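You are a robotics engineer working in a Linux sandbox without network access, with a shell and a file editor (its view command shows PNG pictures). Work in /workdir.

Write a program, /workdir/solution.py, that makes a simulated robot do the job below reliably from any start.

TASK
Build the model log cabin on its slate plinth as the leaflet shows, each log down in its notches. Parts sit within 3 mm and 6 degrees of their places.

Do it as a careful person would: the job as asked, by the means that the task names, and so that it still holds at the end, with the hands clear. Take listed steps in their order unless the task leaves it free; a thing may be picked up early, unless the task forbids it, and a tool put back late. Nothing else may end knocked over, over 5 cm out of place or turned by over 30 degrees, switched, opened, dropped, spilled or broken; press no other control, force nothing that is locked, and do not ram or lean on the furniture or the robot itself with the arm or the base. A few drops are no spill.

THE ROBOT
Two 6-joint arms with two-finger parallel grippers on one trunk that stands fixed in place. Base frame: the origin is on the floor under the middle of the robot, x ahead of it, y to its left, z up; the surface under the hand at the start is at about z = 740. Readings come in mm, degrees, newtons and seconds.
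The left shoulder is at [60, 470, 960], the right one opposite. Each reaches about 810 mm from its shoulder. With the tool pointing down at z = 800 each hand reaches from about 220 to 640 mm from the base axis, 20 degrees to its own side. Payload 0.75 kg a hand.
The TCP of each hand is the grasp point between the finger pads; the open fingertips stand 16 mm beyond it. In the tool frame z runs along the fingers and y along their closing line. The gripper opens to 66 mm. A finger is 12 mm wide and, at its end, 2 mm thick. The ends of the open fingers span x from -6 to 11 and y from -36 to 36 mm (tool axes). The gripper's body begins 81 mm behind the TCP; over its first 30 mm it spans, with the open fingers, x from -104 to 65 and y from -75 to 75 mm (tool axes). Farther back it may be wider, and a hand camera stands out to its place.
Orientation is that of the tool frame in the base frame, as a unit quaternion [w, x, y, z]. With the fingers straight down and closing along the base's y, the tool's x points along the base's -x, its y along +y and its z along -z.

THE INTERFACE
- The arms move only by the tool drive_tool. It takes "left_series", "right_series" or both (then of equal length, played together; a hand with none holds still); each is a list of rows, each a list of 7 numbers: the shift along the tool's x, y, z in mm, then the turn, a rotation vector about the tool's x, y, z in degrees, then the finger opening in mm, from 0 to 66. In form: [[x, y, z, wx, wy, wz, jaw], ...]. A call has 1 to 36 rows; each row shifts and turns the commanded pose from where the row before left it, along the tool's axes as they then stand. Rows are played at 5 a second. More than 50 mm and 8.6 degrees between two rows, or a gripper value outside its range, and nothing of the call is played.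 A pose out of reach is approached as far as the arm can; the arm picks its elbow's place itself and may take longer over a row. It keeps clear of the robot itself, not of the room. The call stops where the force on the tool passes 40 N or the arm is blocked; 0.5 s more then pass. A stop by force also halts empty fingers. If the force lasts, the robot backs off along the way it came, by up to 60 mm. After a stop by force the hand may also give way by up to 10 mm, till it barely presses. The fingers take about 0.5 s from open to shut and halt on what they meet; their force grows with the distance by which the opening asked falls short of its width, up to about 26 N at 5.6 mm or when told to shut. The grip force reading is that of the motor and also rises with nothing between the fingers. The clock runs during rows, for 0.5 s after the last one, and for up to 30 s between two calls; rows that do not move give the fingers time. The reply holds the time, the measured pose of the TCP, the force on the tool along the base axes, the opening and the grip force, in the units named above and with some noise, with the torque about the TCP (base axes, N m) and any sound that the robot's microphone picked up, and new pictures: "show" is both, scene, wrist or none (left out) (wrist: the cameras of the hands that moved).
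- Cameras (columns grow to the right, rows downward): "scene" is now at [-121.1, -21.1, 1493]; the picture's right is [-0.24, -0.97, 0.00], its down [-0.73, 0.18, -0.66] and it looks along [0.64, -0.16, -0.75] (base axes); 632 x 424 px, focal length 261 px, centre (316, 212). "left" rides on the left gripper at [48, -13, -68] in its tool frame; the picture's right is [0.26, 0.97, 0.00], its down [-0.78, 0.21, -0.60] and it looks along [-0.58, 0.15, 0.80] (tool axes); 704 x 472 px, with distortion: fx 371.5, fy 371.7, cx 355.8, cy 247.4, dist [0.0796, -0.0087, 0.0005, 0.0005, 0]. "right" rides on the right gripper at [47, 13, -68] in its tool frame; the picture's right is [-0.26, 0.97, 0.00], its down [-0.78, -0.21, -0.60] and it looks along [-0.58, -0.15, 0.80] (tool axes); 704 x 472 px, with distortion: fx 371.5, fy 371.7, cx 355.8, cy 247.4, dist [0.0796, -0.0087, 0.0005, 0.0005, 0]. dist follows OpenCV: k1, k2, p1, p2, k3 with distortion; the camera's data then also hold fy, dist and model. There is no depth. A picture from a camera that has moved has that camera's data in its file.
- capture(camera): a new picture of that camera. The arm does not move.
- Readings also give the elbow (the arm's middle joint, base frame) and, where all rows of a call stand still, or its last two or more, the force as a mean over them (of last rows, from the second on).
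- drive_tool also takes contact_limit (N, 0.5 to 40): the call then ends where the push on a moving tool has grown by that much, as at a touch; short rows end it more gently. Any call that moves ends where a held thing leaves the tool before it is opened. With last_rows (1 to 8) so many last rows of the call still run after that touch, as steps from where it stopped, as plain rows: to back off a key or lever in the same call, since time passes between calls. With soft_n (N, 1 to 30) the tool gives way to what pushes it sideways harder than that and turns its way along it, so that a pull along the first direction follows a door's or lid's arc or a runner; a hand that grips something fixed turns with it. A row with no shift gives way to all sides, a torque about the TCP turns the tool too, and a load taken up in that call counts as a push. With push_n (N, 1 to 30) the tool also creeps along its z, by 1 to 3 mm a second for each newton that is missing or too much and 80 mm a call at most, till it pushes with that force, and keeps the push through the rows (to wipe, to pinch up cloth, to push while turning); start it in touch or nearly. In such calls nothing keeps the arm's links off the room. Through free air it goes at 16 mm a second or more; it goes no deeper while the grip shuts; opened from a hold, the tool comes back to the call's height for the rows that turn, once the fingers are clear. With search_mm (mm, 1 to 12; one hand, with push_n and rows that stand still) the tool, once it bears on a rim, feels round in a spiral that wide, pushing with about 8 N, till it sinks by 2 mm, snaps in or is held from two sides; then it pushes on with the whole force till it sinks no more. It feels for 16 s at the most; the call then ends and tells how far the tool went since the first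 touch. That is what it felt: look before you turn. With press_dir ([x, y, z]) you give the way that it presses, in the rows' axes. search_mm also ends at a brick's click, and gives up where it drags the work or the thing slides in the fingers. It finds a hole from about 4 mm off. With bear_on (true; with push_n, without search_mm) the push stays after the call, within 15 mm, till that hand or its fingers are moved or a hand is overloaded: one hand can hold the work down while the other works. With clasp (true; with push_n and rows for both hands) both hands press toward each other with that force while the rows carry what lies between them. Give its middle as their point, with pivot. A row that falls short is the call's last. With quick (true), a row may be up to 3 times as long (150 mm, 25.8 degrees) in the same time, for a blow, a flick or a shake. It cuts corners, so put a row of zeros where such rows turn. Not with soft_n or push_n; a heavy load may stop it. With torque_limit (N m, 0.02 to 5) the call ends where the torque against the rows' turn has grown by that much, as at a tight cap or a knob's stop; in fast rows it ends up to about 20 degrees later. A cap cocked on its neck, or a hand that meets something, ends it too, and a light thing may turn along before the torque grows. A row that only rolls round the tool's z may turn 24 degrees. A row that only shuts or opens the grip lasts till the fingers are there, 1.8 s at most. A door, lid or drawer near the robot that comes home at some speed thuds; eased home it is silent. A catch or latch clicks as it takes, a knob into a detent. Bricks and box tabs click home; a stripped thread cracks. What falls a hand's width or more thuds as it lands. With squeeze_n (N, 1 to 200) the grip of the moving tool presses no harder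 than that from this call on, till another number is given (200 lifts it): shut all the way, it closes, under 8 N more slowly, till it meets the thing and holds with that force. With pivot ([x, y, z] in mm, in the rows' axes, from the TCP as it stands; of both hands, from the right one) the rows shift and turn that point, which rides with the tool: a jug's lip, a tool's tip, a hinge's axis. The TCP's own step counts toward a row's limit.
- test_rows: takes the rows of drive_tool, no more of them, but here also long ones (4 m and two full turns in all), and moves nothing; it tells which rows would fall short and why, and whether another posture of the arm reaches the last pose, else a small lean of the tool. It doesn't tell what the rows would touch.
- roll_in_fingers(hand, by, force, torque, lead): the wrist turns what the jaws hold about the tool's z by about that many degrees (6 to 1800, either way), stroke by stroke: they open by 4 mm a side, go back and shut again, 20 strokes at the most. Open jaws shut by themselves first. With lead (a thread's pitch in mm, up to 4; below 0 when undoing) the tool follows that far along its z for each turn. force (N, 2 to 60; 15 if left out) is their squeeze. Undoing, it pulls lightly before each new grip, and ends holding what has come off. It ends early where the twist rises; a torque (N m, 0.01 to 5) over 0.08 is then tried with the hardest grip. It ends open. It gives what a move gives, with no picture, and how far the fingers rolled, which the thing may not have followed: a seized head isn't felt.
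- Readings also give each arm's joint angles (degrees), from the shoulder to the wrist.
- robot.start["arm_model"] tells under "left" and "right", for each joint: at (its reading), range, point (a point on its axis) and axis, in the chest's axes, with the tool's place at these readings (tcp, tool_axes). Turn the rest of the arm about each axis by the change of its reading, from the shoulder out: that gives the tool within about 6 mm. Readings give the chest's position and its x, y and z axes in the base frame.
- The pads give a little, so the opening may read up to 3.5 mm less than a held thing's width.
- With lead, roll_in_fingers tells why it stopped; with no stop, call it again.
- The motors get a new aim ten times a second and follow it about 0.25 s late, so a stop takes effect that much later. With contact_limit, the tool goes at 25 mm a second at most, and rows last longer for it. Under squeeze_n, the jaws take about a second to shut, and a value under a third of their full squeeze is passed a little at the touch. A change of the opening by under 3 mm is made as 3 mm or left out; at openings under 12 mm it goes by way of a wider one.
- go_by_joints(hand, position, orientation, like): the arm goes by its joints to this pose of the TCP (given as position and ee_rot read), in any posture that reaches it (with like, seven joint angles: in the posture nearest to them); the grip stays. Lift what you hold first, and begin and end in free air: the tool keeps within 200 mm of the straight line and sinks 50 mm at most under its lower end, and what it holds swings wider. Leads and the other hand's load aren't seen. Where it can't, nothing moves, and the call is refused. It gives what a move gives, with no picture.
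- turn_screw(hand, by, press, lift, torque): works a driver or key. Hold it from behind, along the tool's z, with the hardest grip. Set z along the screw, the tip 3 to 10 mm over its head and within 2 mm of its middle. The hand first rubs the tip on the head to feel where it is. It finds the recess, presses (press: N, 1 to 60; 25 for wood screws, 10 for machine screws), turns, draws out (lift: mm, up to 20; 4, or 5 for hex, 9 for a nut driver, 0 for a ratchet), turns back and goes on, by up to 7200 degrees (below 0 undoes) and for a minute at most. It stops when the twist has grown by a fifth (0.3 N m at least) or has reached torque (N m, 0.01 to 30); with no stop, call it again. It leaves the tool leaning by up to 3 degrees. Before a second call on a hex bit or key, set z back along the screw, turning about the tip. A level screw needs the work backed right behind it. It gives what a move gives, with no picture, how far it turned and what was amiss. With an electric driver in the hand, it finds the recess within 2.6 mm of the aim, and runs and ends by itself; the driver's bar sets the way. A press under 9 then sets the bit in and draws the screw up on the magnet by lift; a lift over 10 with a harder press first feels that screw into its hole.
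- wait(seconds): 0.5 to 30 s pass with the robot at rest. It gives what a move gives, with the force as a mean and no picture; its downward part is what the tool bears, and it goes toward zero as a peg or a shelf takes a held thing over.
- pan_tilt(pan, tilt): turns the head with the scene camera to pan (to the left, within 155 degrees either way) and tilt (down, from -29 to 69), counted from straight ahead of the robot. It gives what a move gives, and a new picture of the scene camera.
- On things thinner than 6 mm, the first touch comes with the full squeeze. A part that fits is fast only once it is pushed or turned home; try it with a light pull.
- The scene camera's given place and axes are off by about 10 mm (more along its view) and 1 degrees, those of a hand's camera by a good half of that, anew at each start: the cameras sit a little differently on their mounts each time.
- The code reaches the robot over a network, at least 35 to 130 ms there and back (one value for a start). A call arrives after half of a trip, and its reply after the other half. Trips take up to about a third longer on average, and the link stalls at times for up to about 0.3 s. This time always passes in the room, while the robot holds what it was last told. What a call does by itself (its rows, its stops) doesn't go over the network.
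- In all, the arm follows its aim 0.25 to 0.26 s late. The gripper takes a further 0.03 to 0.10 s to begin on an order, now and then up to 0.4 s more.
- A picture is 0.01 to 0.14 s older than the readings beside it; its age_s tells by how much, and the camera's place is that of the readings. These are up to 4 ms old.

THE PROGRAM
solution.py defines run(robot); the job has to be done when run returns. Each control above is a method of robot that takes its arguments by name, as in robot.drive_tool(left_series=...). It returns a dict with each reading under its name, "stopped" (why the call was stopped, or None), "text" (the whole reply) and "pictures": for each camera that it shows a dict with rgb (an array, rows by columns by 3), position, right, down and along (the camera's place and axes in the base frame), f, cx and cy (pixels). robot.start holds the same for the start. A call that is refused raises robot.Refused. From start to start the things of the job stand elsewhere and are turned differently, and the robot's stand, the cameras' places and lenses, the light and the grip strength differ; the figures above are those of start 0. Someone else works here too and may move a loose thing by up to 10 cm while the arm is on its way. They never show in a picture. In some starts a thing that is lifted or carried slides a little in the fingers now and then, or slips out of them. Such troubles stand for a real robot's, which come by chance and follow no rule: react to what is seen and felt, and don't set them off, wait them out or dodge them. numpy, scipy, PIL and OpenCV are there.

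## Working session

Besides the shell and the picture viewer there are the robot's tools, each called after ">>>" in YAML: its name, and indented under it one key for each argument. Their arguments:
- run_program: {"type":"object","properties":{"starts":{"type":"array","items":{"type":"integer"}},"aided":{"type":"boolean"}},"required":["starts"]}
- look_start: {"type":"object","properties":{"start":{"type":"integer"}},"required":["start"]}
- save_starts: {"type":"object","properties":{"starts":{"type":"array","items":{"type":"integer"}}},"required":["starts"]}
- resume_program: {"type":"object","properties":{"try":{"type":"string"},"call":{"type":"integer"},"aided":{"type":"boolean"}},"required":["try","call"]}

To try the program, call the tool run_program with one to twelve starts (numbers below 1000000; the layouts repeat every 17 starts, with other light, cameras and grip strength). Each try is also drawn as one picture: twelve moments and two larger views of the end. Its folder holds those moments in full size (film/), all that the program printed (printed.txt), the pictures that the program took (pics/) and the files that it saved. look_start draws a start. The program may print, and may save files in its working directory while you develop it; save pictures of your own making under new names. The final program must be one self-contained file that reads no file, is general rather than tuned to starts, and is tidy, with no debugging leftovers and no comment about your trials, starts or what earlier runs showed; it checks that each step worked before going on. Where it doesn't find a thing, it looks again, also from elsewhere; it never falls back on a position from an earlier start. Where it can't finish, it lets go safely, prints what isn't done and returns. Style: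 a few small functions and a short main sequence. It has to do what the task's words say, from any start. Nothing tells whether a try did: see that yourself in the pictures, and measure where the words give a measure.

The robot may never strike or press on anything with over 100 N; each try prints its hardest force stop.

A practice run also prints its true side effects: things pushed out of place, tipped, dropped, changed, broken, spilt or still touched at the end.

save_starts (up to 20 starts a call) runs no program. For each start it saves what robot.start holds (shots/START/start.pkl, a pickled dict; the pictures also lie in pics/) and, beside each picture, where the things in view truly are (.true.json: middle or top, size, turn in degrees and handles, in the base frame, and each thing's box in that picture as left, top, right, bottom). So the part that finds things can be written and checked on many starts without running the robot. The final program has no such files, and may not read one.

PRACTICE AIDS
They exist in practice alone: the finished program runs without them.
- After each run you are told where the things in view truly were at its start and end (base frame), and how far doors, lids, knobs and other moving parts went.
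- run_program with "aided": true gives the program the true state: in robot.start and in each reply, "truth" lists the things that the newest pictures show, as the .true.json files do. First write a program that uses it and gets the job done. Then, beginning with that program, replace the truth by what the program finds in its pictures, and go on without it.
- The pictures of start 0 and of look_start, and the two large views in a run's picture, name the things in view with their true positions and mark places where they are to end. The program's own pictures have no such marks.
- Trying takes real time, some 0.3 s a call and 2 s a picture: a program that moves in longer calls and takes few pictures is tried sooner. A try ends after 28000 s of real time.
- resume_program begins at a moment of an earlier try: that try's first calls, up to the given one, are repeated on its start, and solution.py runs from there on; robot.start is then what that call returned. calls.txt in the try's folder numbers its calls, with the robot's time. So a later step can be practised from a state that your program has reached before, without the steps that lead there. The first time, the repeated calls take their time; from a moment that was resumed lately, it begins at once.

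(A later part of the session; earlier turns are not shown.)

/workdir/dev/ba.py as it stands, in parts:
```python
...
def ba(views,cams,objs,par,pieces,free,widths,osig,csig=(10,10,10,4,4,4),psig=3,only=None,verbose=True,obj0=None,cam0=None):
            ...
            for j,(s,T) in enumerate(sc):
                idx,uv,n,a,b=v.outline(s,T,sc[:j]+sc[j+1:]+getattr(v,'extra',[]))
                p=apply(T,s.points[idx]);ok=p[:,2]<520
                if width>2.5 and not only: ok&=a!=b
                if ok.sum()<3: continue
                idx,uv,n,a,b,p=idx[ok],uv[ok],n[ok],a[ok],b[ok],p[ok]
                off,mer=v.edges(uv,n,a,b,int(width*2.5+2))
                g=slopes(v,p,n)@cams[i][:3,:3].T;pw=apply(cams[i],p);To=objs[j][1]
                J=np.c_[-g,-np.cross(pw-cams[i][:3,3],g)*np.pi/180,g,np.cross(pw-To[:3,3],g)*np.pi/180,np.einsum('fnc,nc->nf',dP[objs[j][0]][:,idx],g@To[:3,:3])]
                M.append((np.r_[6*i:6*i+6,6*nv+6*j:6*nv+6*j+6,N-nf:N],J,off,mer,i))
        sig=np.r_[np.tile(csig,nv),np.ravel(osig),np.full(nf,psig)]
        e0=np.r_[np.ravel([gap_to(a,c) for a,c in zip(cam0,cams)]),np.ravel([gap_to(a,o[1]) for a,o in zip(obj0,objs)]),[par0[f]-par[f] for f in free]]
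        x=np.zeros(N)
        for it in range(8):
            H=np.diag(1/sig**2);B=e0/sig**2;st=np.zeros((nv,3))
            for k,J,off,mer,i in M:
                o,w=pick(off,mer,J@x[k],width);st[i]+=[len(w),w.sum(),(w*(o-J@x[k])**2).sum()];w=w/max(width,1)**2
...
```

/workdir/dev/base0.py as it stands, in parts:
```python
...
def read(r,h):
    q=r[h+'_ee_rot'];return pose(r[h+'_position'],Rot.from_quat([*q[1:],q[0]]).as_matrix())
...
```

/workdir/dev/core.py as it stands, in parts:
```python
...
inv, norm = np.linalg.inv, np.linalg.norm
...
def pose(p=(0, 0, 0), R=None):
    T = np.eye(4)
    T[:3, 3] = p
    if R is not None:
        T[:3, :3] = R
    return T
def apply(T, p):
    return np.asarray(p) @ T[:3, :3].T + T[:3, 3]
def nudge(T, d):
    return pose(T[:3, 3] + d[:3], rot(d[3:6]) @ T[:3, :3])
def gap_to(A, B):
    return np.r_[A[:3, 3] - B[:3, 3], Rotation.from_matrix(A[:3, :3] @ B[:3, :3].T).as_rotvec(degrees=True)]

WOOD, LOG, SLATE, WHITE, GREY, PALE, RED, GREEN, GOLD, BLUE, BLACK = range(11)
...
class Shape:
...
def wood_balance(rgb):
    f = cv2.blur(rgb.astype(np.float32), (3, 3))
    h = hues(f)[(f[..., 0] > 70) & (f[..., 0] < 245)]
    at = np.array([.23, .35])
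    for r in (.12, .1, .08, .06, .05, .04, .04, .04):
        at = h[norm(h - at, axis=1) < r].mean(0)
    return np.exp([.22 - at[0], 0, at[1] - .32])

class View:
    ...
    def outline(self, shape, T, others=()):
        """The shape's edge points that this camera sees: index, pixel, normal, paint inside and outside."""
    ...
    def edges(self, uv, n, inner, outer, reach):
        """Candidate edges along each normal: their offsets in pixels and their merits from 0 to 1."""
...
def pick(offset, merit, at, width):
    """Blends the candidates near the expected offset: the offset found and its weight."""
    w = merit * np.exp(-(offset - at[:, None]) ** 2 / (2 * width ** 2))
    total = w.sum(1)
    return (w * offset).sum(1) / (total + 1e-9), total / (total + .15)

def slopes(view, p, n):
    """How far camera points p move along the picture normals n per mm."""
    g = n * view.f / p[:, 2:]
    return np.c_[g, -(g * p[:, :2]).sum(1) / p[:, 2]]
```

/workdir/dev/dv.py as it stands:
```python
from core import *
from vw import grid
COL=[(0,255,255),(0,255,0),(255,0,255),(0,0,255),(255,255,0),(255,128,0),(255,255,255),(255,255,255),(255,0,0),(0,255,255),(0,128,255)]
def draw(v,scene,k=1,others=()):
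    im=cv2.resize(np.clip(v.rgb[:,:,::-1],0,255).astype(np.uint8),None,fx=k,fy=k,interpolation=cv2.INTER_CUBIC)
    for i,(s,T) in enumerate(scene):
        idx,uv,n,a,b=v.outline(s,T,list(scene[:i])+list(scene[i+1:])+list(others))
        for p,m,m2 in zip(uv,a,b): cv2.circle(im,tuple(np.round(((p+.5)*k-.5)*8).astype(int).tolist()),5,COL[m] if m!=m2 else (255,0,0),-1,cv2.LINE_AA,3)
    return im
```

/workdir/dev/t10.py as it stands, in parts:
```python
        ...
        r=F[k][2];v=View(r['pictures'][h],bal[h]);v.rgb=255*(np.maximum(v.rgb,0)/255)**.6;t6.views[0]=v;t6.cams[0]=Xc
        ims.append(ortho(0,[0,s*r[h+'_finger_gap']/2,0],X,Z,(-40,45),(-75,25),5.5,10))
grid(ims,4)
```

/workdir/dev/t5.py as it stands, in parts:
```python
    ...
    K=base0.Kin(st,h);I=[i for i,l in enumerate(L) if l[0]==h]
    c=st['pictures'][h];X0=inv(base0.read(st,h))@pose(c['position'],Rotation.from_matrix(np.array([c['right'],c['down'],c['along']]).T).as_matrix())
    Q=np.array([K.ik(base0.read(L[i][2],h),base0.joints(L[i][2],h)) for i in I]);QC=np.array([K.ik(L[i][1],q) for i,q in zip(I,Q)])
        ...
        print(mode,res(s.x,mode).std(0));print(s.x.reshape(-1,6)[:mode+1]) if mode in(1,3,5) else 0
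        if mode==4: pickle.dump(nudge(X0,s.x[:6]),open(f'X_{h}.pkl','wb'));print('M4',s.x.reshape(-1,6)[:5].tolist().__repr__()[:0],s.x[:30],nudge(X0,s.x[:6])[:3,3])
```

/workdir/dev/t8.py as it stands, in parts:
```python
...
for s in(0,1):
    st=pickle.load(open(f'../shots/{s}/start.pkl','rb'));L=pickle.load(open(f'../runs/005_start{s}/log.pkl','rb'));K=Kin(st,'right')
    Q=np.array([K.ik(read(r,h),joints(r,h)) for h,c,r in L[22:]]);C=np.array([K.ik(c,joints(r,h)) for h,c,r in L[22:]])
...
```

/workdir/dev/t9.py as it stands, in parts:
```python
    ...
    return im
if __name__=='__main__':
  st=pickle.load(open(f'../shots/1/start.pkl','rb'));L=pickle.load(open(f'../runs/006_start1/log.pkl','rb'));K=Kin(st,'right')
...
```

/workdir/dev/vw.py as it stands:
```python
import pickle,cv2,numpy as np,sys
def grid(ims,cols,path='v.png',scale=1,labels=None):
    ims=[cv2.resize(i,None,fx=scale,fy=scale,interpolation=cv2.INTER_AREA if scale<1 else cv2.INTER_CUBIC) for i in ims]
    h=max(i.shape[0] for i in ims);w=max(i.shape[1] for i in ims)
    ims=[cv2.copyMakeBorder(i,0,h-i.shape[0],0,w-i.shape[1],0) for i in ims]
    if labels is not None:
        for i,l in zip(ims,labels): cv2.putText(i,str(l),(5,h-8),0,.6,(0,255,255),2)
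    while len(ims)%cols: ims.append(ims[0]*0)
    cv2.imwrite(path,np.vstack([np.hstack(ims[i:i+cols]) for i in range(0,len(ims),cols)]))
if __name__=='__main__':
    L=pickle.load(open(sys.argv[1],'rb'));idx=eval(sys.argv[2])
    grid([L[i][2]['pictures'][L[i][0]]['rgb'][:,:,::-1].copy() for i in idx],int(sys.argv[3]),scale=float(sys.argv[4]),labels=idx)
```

View /workdir/dev/v.png

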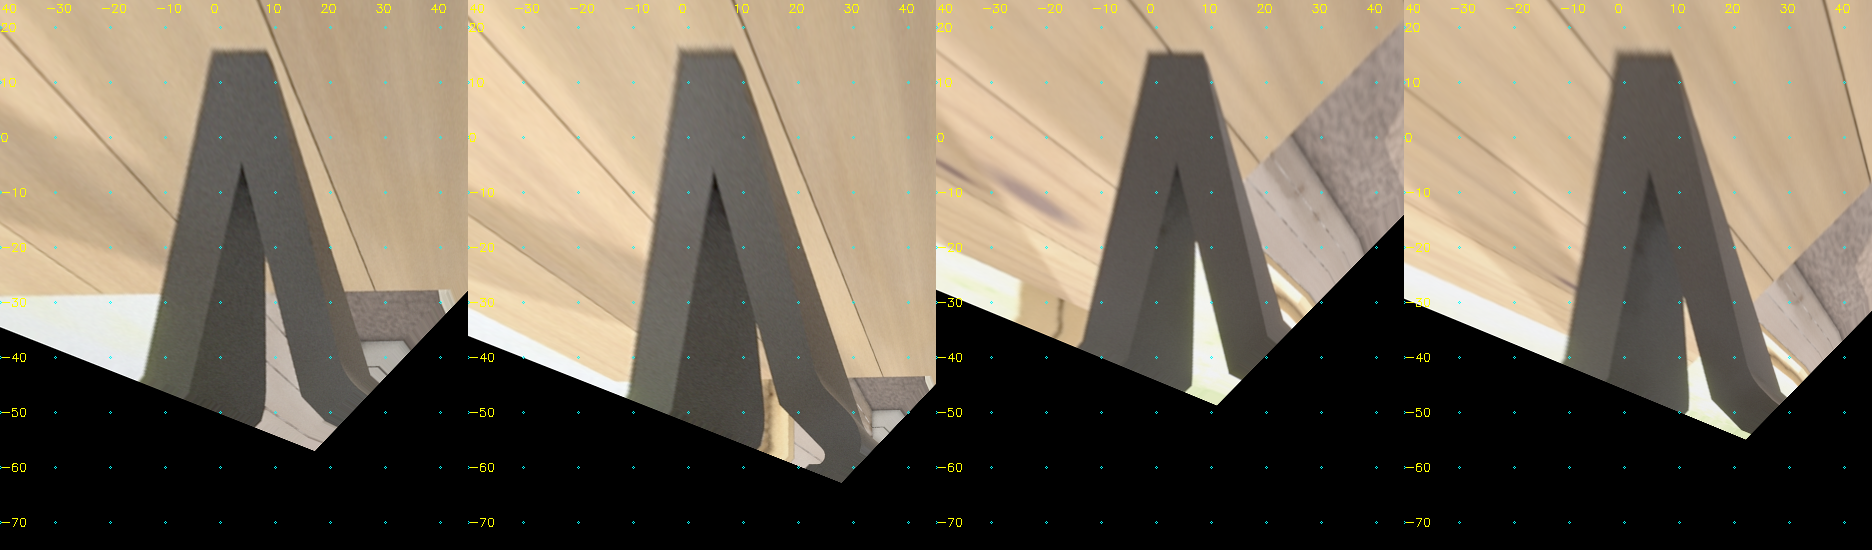

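```bash
cd /workdir/dev && cat > t11.py <<'EOF'
from dv import *
import pickle,base0
np.set_printoptions(suppress=True,linewidth=170,precision=2)
par=dict(w0=4.8,sw=.215,y0=0.,sy=.05,t0=1.5,t1=19.,z1=-28.,t2=21.,b=7.,sx=0.,x0=3.,zt=16.)
def pieces(p,s):
    def sec(z,t,a,b):
        y=p['y0']+p['sy']*(16-z);return [(p['x0']+p['sx']*(16-z)+x,s*yy,z) for x in(a,b) for yy in(y,t)]
    W=lambda z:p['w0']+p['sw']*(16-z)
    o=[]
    for e in(1,-1):
        o.append(np.array(sum([sec(z,t,e*W(z),e*(W(z)-p['b']-2.3)) for z,t in((p['zt'],p['t0']),(p['z1'],p['t1']),(-42,p['t2']))],[])))
    return [(BLACK,v) for v in o]
def knuckle(s):
    return Shape([(BLACK,np.array([(3+e*x,s*y,z) for x,z in((12,-40),(18,-40),(26,-47),(30,-55),(30,-66),(24,-82),(8,-82)) for y in(2,26)])) for e in (1,-1)])
KN={s:knuckle(s) for s in(1,-1)}
if __name__=='__main__':
  G=[]
  for s in range(17):
    st=pickle.load(open(f'../shots/{s}/start.pkl','rb'))
    F=[r for _,_,r in pickle.load(open(f'../runs/005_start{s}/log.pkl','rb'))[2:7]] if s<2 else [st]
    for h in('left','right'):
        b=wood_balance(st['pictures'][h]['rgb']);V=[(View(r['pictures'][h],b),r[h+'_finger_gap']) for r in F]
        X0=inv(base0.read(F[0],h))@V[0][0].T;sig=np.array([4,4,4,.5,.5,.5])
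        if s==0: X0=pickle.load(open(f'X_{h}.pkl','rb'));sig=np.array([.3,1,.5,.1,.1,.7])
        G.append([V,X0.copy(),X0,sig])
  for width,free in [(w,[]) for w in(12,9,6,5)]+[(w,list(par)) for w in(5,4,3,2,2,1.5,1,1,.7,.7)]:
    S={s:Shape(pieces(par,s),1.) for s in(1,-1)};nf=len(free);N=6*len(G)+nf;dP={}
    for s in S:
        r=S[s].rows;d=[]
        for f in free:
            q=dict(par);q[f]+=.001;V=(np.vstack([v for _,v in pieces(q,s)])-S[s].corners)/.001;d.append(V[r[:,0].astype(int)]*(1-r[:,2:])+V[r[:,1].astype(int)]*r[:,2:])
        dP[s]=np.array(d).reshape(nf,len(r),3)
    M=[]
    for i,(V,C,_,_) in enumerate(G):
        for v,g in V:
            for s in S:
                T=inv(C)@pose([0,s*g/2,0]);T2=inv(C)@pose([0,-s*g/2,0]);idx,uv,n,a,b=v.outline(S[s],T,[(KN[s],T),(S[-s],T2),(KN[-s],T2)]);ok=a!=b;idx,uv,n,a,b=idx[ok],uv[ok],n[ok],a[ok],b[ok]
                p=apply(T,S[s].points[idx]);off,mer=v.edges(uv,n,a,b,int(width*2.5+2));gr=slopes(v,p,n)@C[:3,:3].T
                M.append((np.r_[6*i:6*i+6,N-nf:N],np.c_[-gr,-np.cross(p@C[:3,:3].T,gr)*np.pi/180,np.einsum('fnc,nc->nf',dP[s][:,idx],gr)],off,mer,i))
    sig=np.r_[np.ravel([g[3] for g in G]),[.05 if f[0]=='s' else 3 for f in free]];e0=np.r_[np.ravel([gap_to(g[2],g[1]) for g in G]),np.zeros(nf)];x=np.zeros(N)
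    for it in range(8):
        H=np.diag(1/sig**2);B=e0/sig**2;stt=np.zeros((len(G),3))
        for k,J,off,mer,i in M:
            o,w=pick(off,mer,J@x[k],width);stt[i]+=[len(w),w.sum(),(w*(o-J@x[k])**2).sum()];w=w/max(width,1)**2/10;H[np.ix_(k,k)]+=J.T@(J*w[:,None]);B[k]+=J.T@(w*o)
        x=np.linalg.solve(H,B)
    for i,g in enumerate(G): g[1]=nudge(g[1],x[6*i:])
    for f,d in zip(free,x[N-nf:]): par[f]+=d
  print(stt[:,1]/stt[:,0],np.sqrt(stt[:,2].sum()/stt[:,1].sum()),{k:round(float(v),3) for k,v in par.items()})
  D=np.array([gap_to(g[1],g[2]) for g in G]);print(D[:4],D[2:].mean(0),D[2:].std(0),np.abs(D).max(0))
  ims=[]
  for i,k in((0,0),(1,1),(1,3),(3,3),(3,4),(12,0)):
    v,g=G[i][0][k];C=G[i][1];ims.append(draw(v,[(Z_[s],inv(C)@pose([0,s*g/2,0])) for s in S for Z_ in(S,KN)]))
  grid(ims,3,scale=.9)
EOF
time python3 t11.py
```

```text
[0.67 0.74 0.69 0.75 0.74 0.62 0.72 0.16 0.21 0.66 0.68 0.72 0.42 0.64 0.7  0.7  0.69 0.59 0.69 0.61 0.68 0.63 0.21 0.61 0.71 0.32 0.71 0.67 0.67 0.37 0.66 0.71 0.69
 0.42] 0.2616998565985793 {'w0': 4.799, 'sw': 0.282, 'y0': -0.093, 'sy': 0.1, 't0': 2.084, 't1': 21.753, 'z1': -29.85, 't2': 26.2, 'b': 7.656, 'sx': -0.077, 'x0': 3.613, 'zt': 15.638}
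[[-0.16 -0.23  0.22  0.   -0.03 -0.38]
 [ 0.06 -0.25  0.1   0.    0.01 -0.11]
 [-1.15 -2.09 -6.   -0.02  0.64  0.08]
 [ 0.91  0.38 -3.51 -0.01 -0.31 -0.04]] [ 0.54  0.58 -0.76 -0.11  0.01  0.1 ] [3.33 3.19 4.6  0.21 0.21 0.35] [ 7.06  6.41 12.41  0.6   0.64  0.78]
real	0m7.155s
user	0m6.725s
sys	0m0.423s
```

View /workdir/dev/v.png

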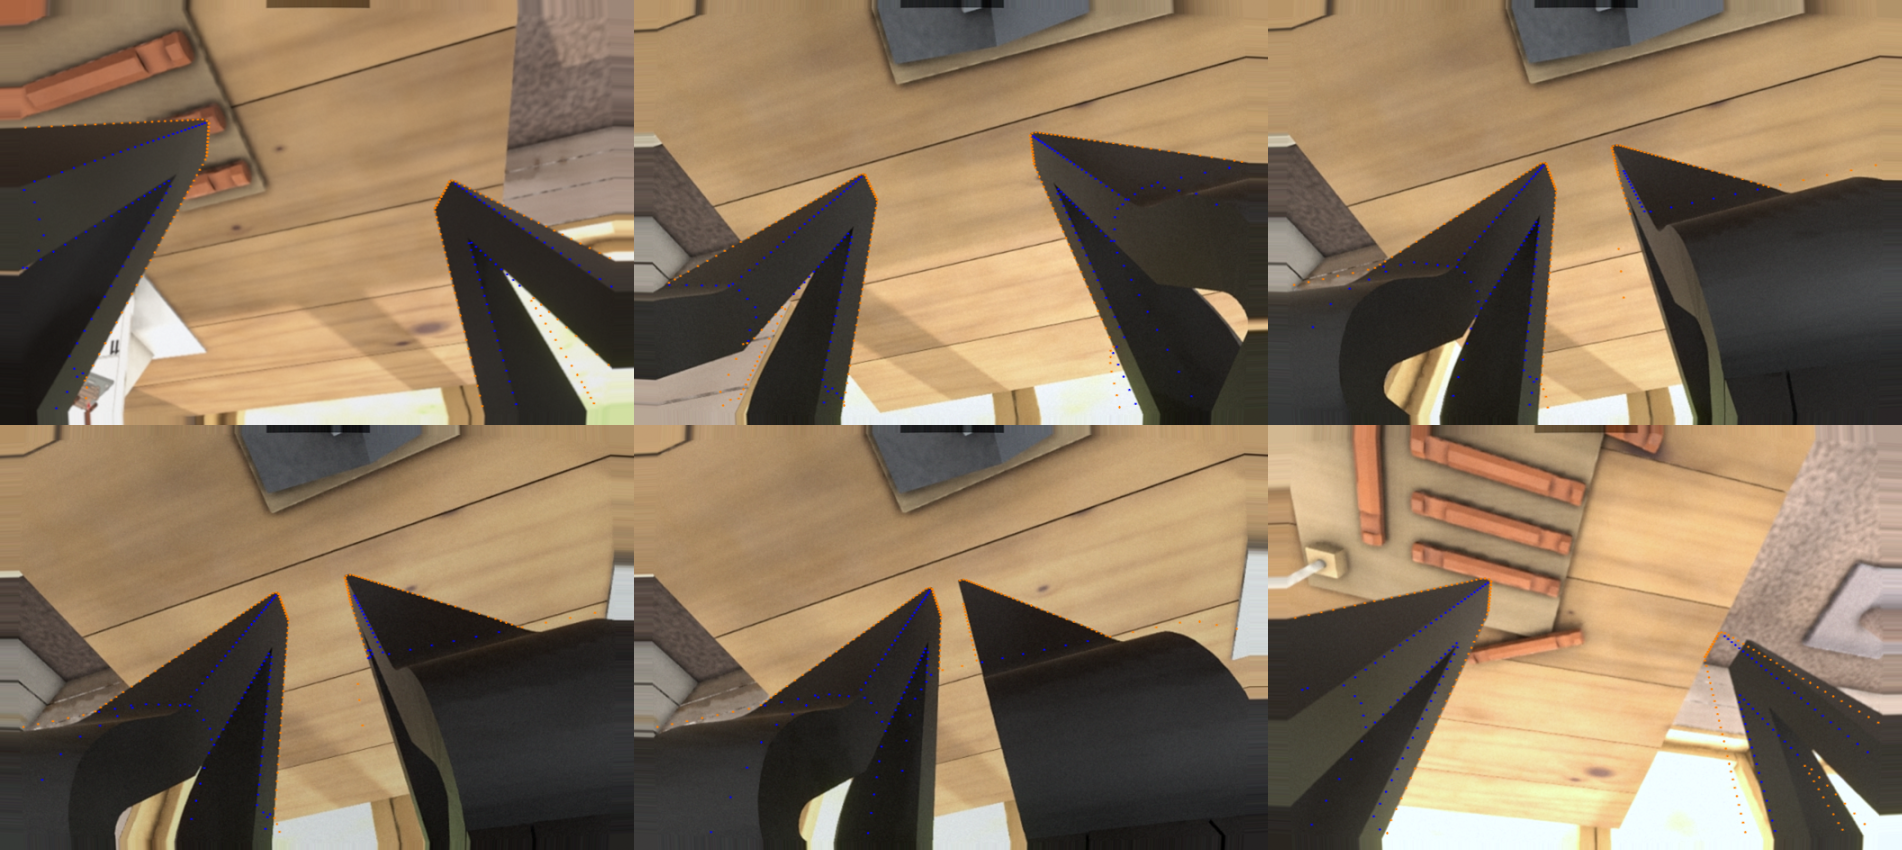

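```bash
cd /workdir && ls -la . dev runs
```

```text
.:
total 36
drwxr-xr-x  7 agent agent 4096 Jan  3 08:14 .
drwxr-xr-x 22 root  root  4096 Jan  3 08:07 ..
drwxr-xr-x  2 agent agent 4096 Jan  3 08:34 dev
drwxr-xr-x  2 agent agent 4096 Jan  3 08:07 pics
drwxr-xr-x  8 agent agent 4096 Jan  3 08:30 runs
drwxr-xr-x 19 agent agent 4096 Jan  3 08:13 shots
-rw-r--r--  1 agent agent 3574 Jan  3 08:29 solution.py
drwxr-xr-x  3 agent agent 4096 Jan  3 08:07 start0

dev:
total 16288
drwxr-xr-x 2 agent agent    4096 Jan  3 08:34 .
drwxr-xr-x 7 agent agent    4096 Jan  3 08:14 ..
-rw-r--r-- 1 agent agent     278 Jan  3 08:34 X_left.pkl
-rw-r--r-- 1 agent agent     278 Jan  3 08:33 X_right.pkl
-rw-r--r-- 1 agent agent    2930 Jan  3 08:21 ba.py
-rw-r--r-- 1 agent agent   12649 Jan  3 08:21 ba0.pkl
-rw-r--r-- 1 agent agent   15123 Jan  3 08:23 ba1.pkl
-rw-r--r-- 1 agent agent    3090 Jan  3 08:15 base0.py
-rw-r--r-- 1 agent agent    9986 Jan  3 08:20 core.py
-rw-r--r-- 1 agent agent     608 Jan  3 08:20 dv.py
-rw-r--r-- 1 agent agent    1276 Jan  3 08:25 exp2.py
-rw-r--r-- 1 agent agent     610 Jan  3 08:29 exp3.py
-rw-r--r-- 1 agent agent 4183252 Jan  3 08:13 m0.png
-rw-r--r-- 1 agent agent 3802551 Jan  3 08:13 m1.png
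-rw-r--r-- 1 agent agent 3379698 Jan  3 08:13 m2.png
-rw-r--r-- 1 agent agent    2457 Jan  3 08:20 shapes0.py
-rw-r--r-- 1 agent agent    1850 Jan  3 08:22 shapes1.py
-rw-r--r-- 1 agent agent    1571 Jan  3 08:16 surv.py
-rw-r--r-- 1 agent agent    1138 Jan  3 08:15 t1.py
-rw-r--r-- 1 agent agent     411 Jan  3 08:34 t10.py
-rw-r--r-- 1 agent agent    3330 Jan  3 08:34 t11.py
-rw-r--r-- 1 agent agent     321 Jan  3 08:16 t2.py
-rw-r--r-- 1 agent agent     860 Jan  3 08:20 t3.py
-rw-r--r-- 1 agent agent    1292 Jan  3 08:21 t4.py
-rw-r--r-- 1 agent agent    1789 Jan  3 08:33 t5.py
-rw-r--r-- 1 agent agent    2352 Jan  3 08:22 t6.py
-rw-r--r-- 1 agent agent    1364 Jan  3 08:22 t7.py
-rw-r--r-- 1 agent agent    1277 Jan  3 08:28 t8.py
-rw-r--r-- 1 agent agent    1146 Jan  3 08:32 t9.py
-rw-r--r-- 1 agent agent 1993632 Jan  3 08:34 v.png
-rw-r--r-- 1 agent agent 3162543 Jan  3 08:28 v1.png
-rw-r--r-- 1 agent agent     821 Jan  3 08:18 vw.py

runs:
total 32
drwxr-xr-x 8 agent agent 4096 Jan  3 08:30 .
drwxr-xr-x 7 agent agent 4096 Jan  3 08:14 ..
drwxr-xr-x 3 agent agent 4096 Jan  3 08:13 002_start1
drwxr-xr-x 4 agent agent 4096 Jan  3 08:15 003_start0
drwxr-xr-x 4 agent agent 4096 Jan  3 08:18 004_start0
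drwxr-xr-x 4 agent agent 4096 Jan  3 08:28 005_start0
drwxr-xr-x 4 agent agent 4096 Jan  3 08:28 005_start1
drwxr-xr-x 4 agent agent 4096 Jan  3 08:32 006_start1
```

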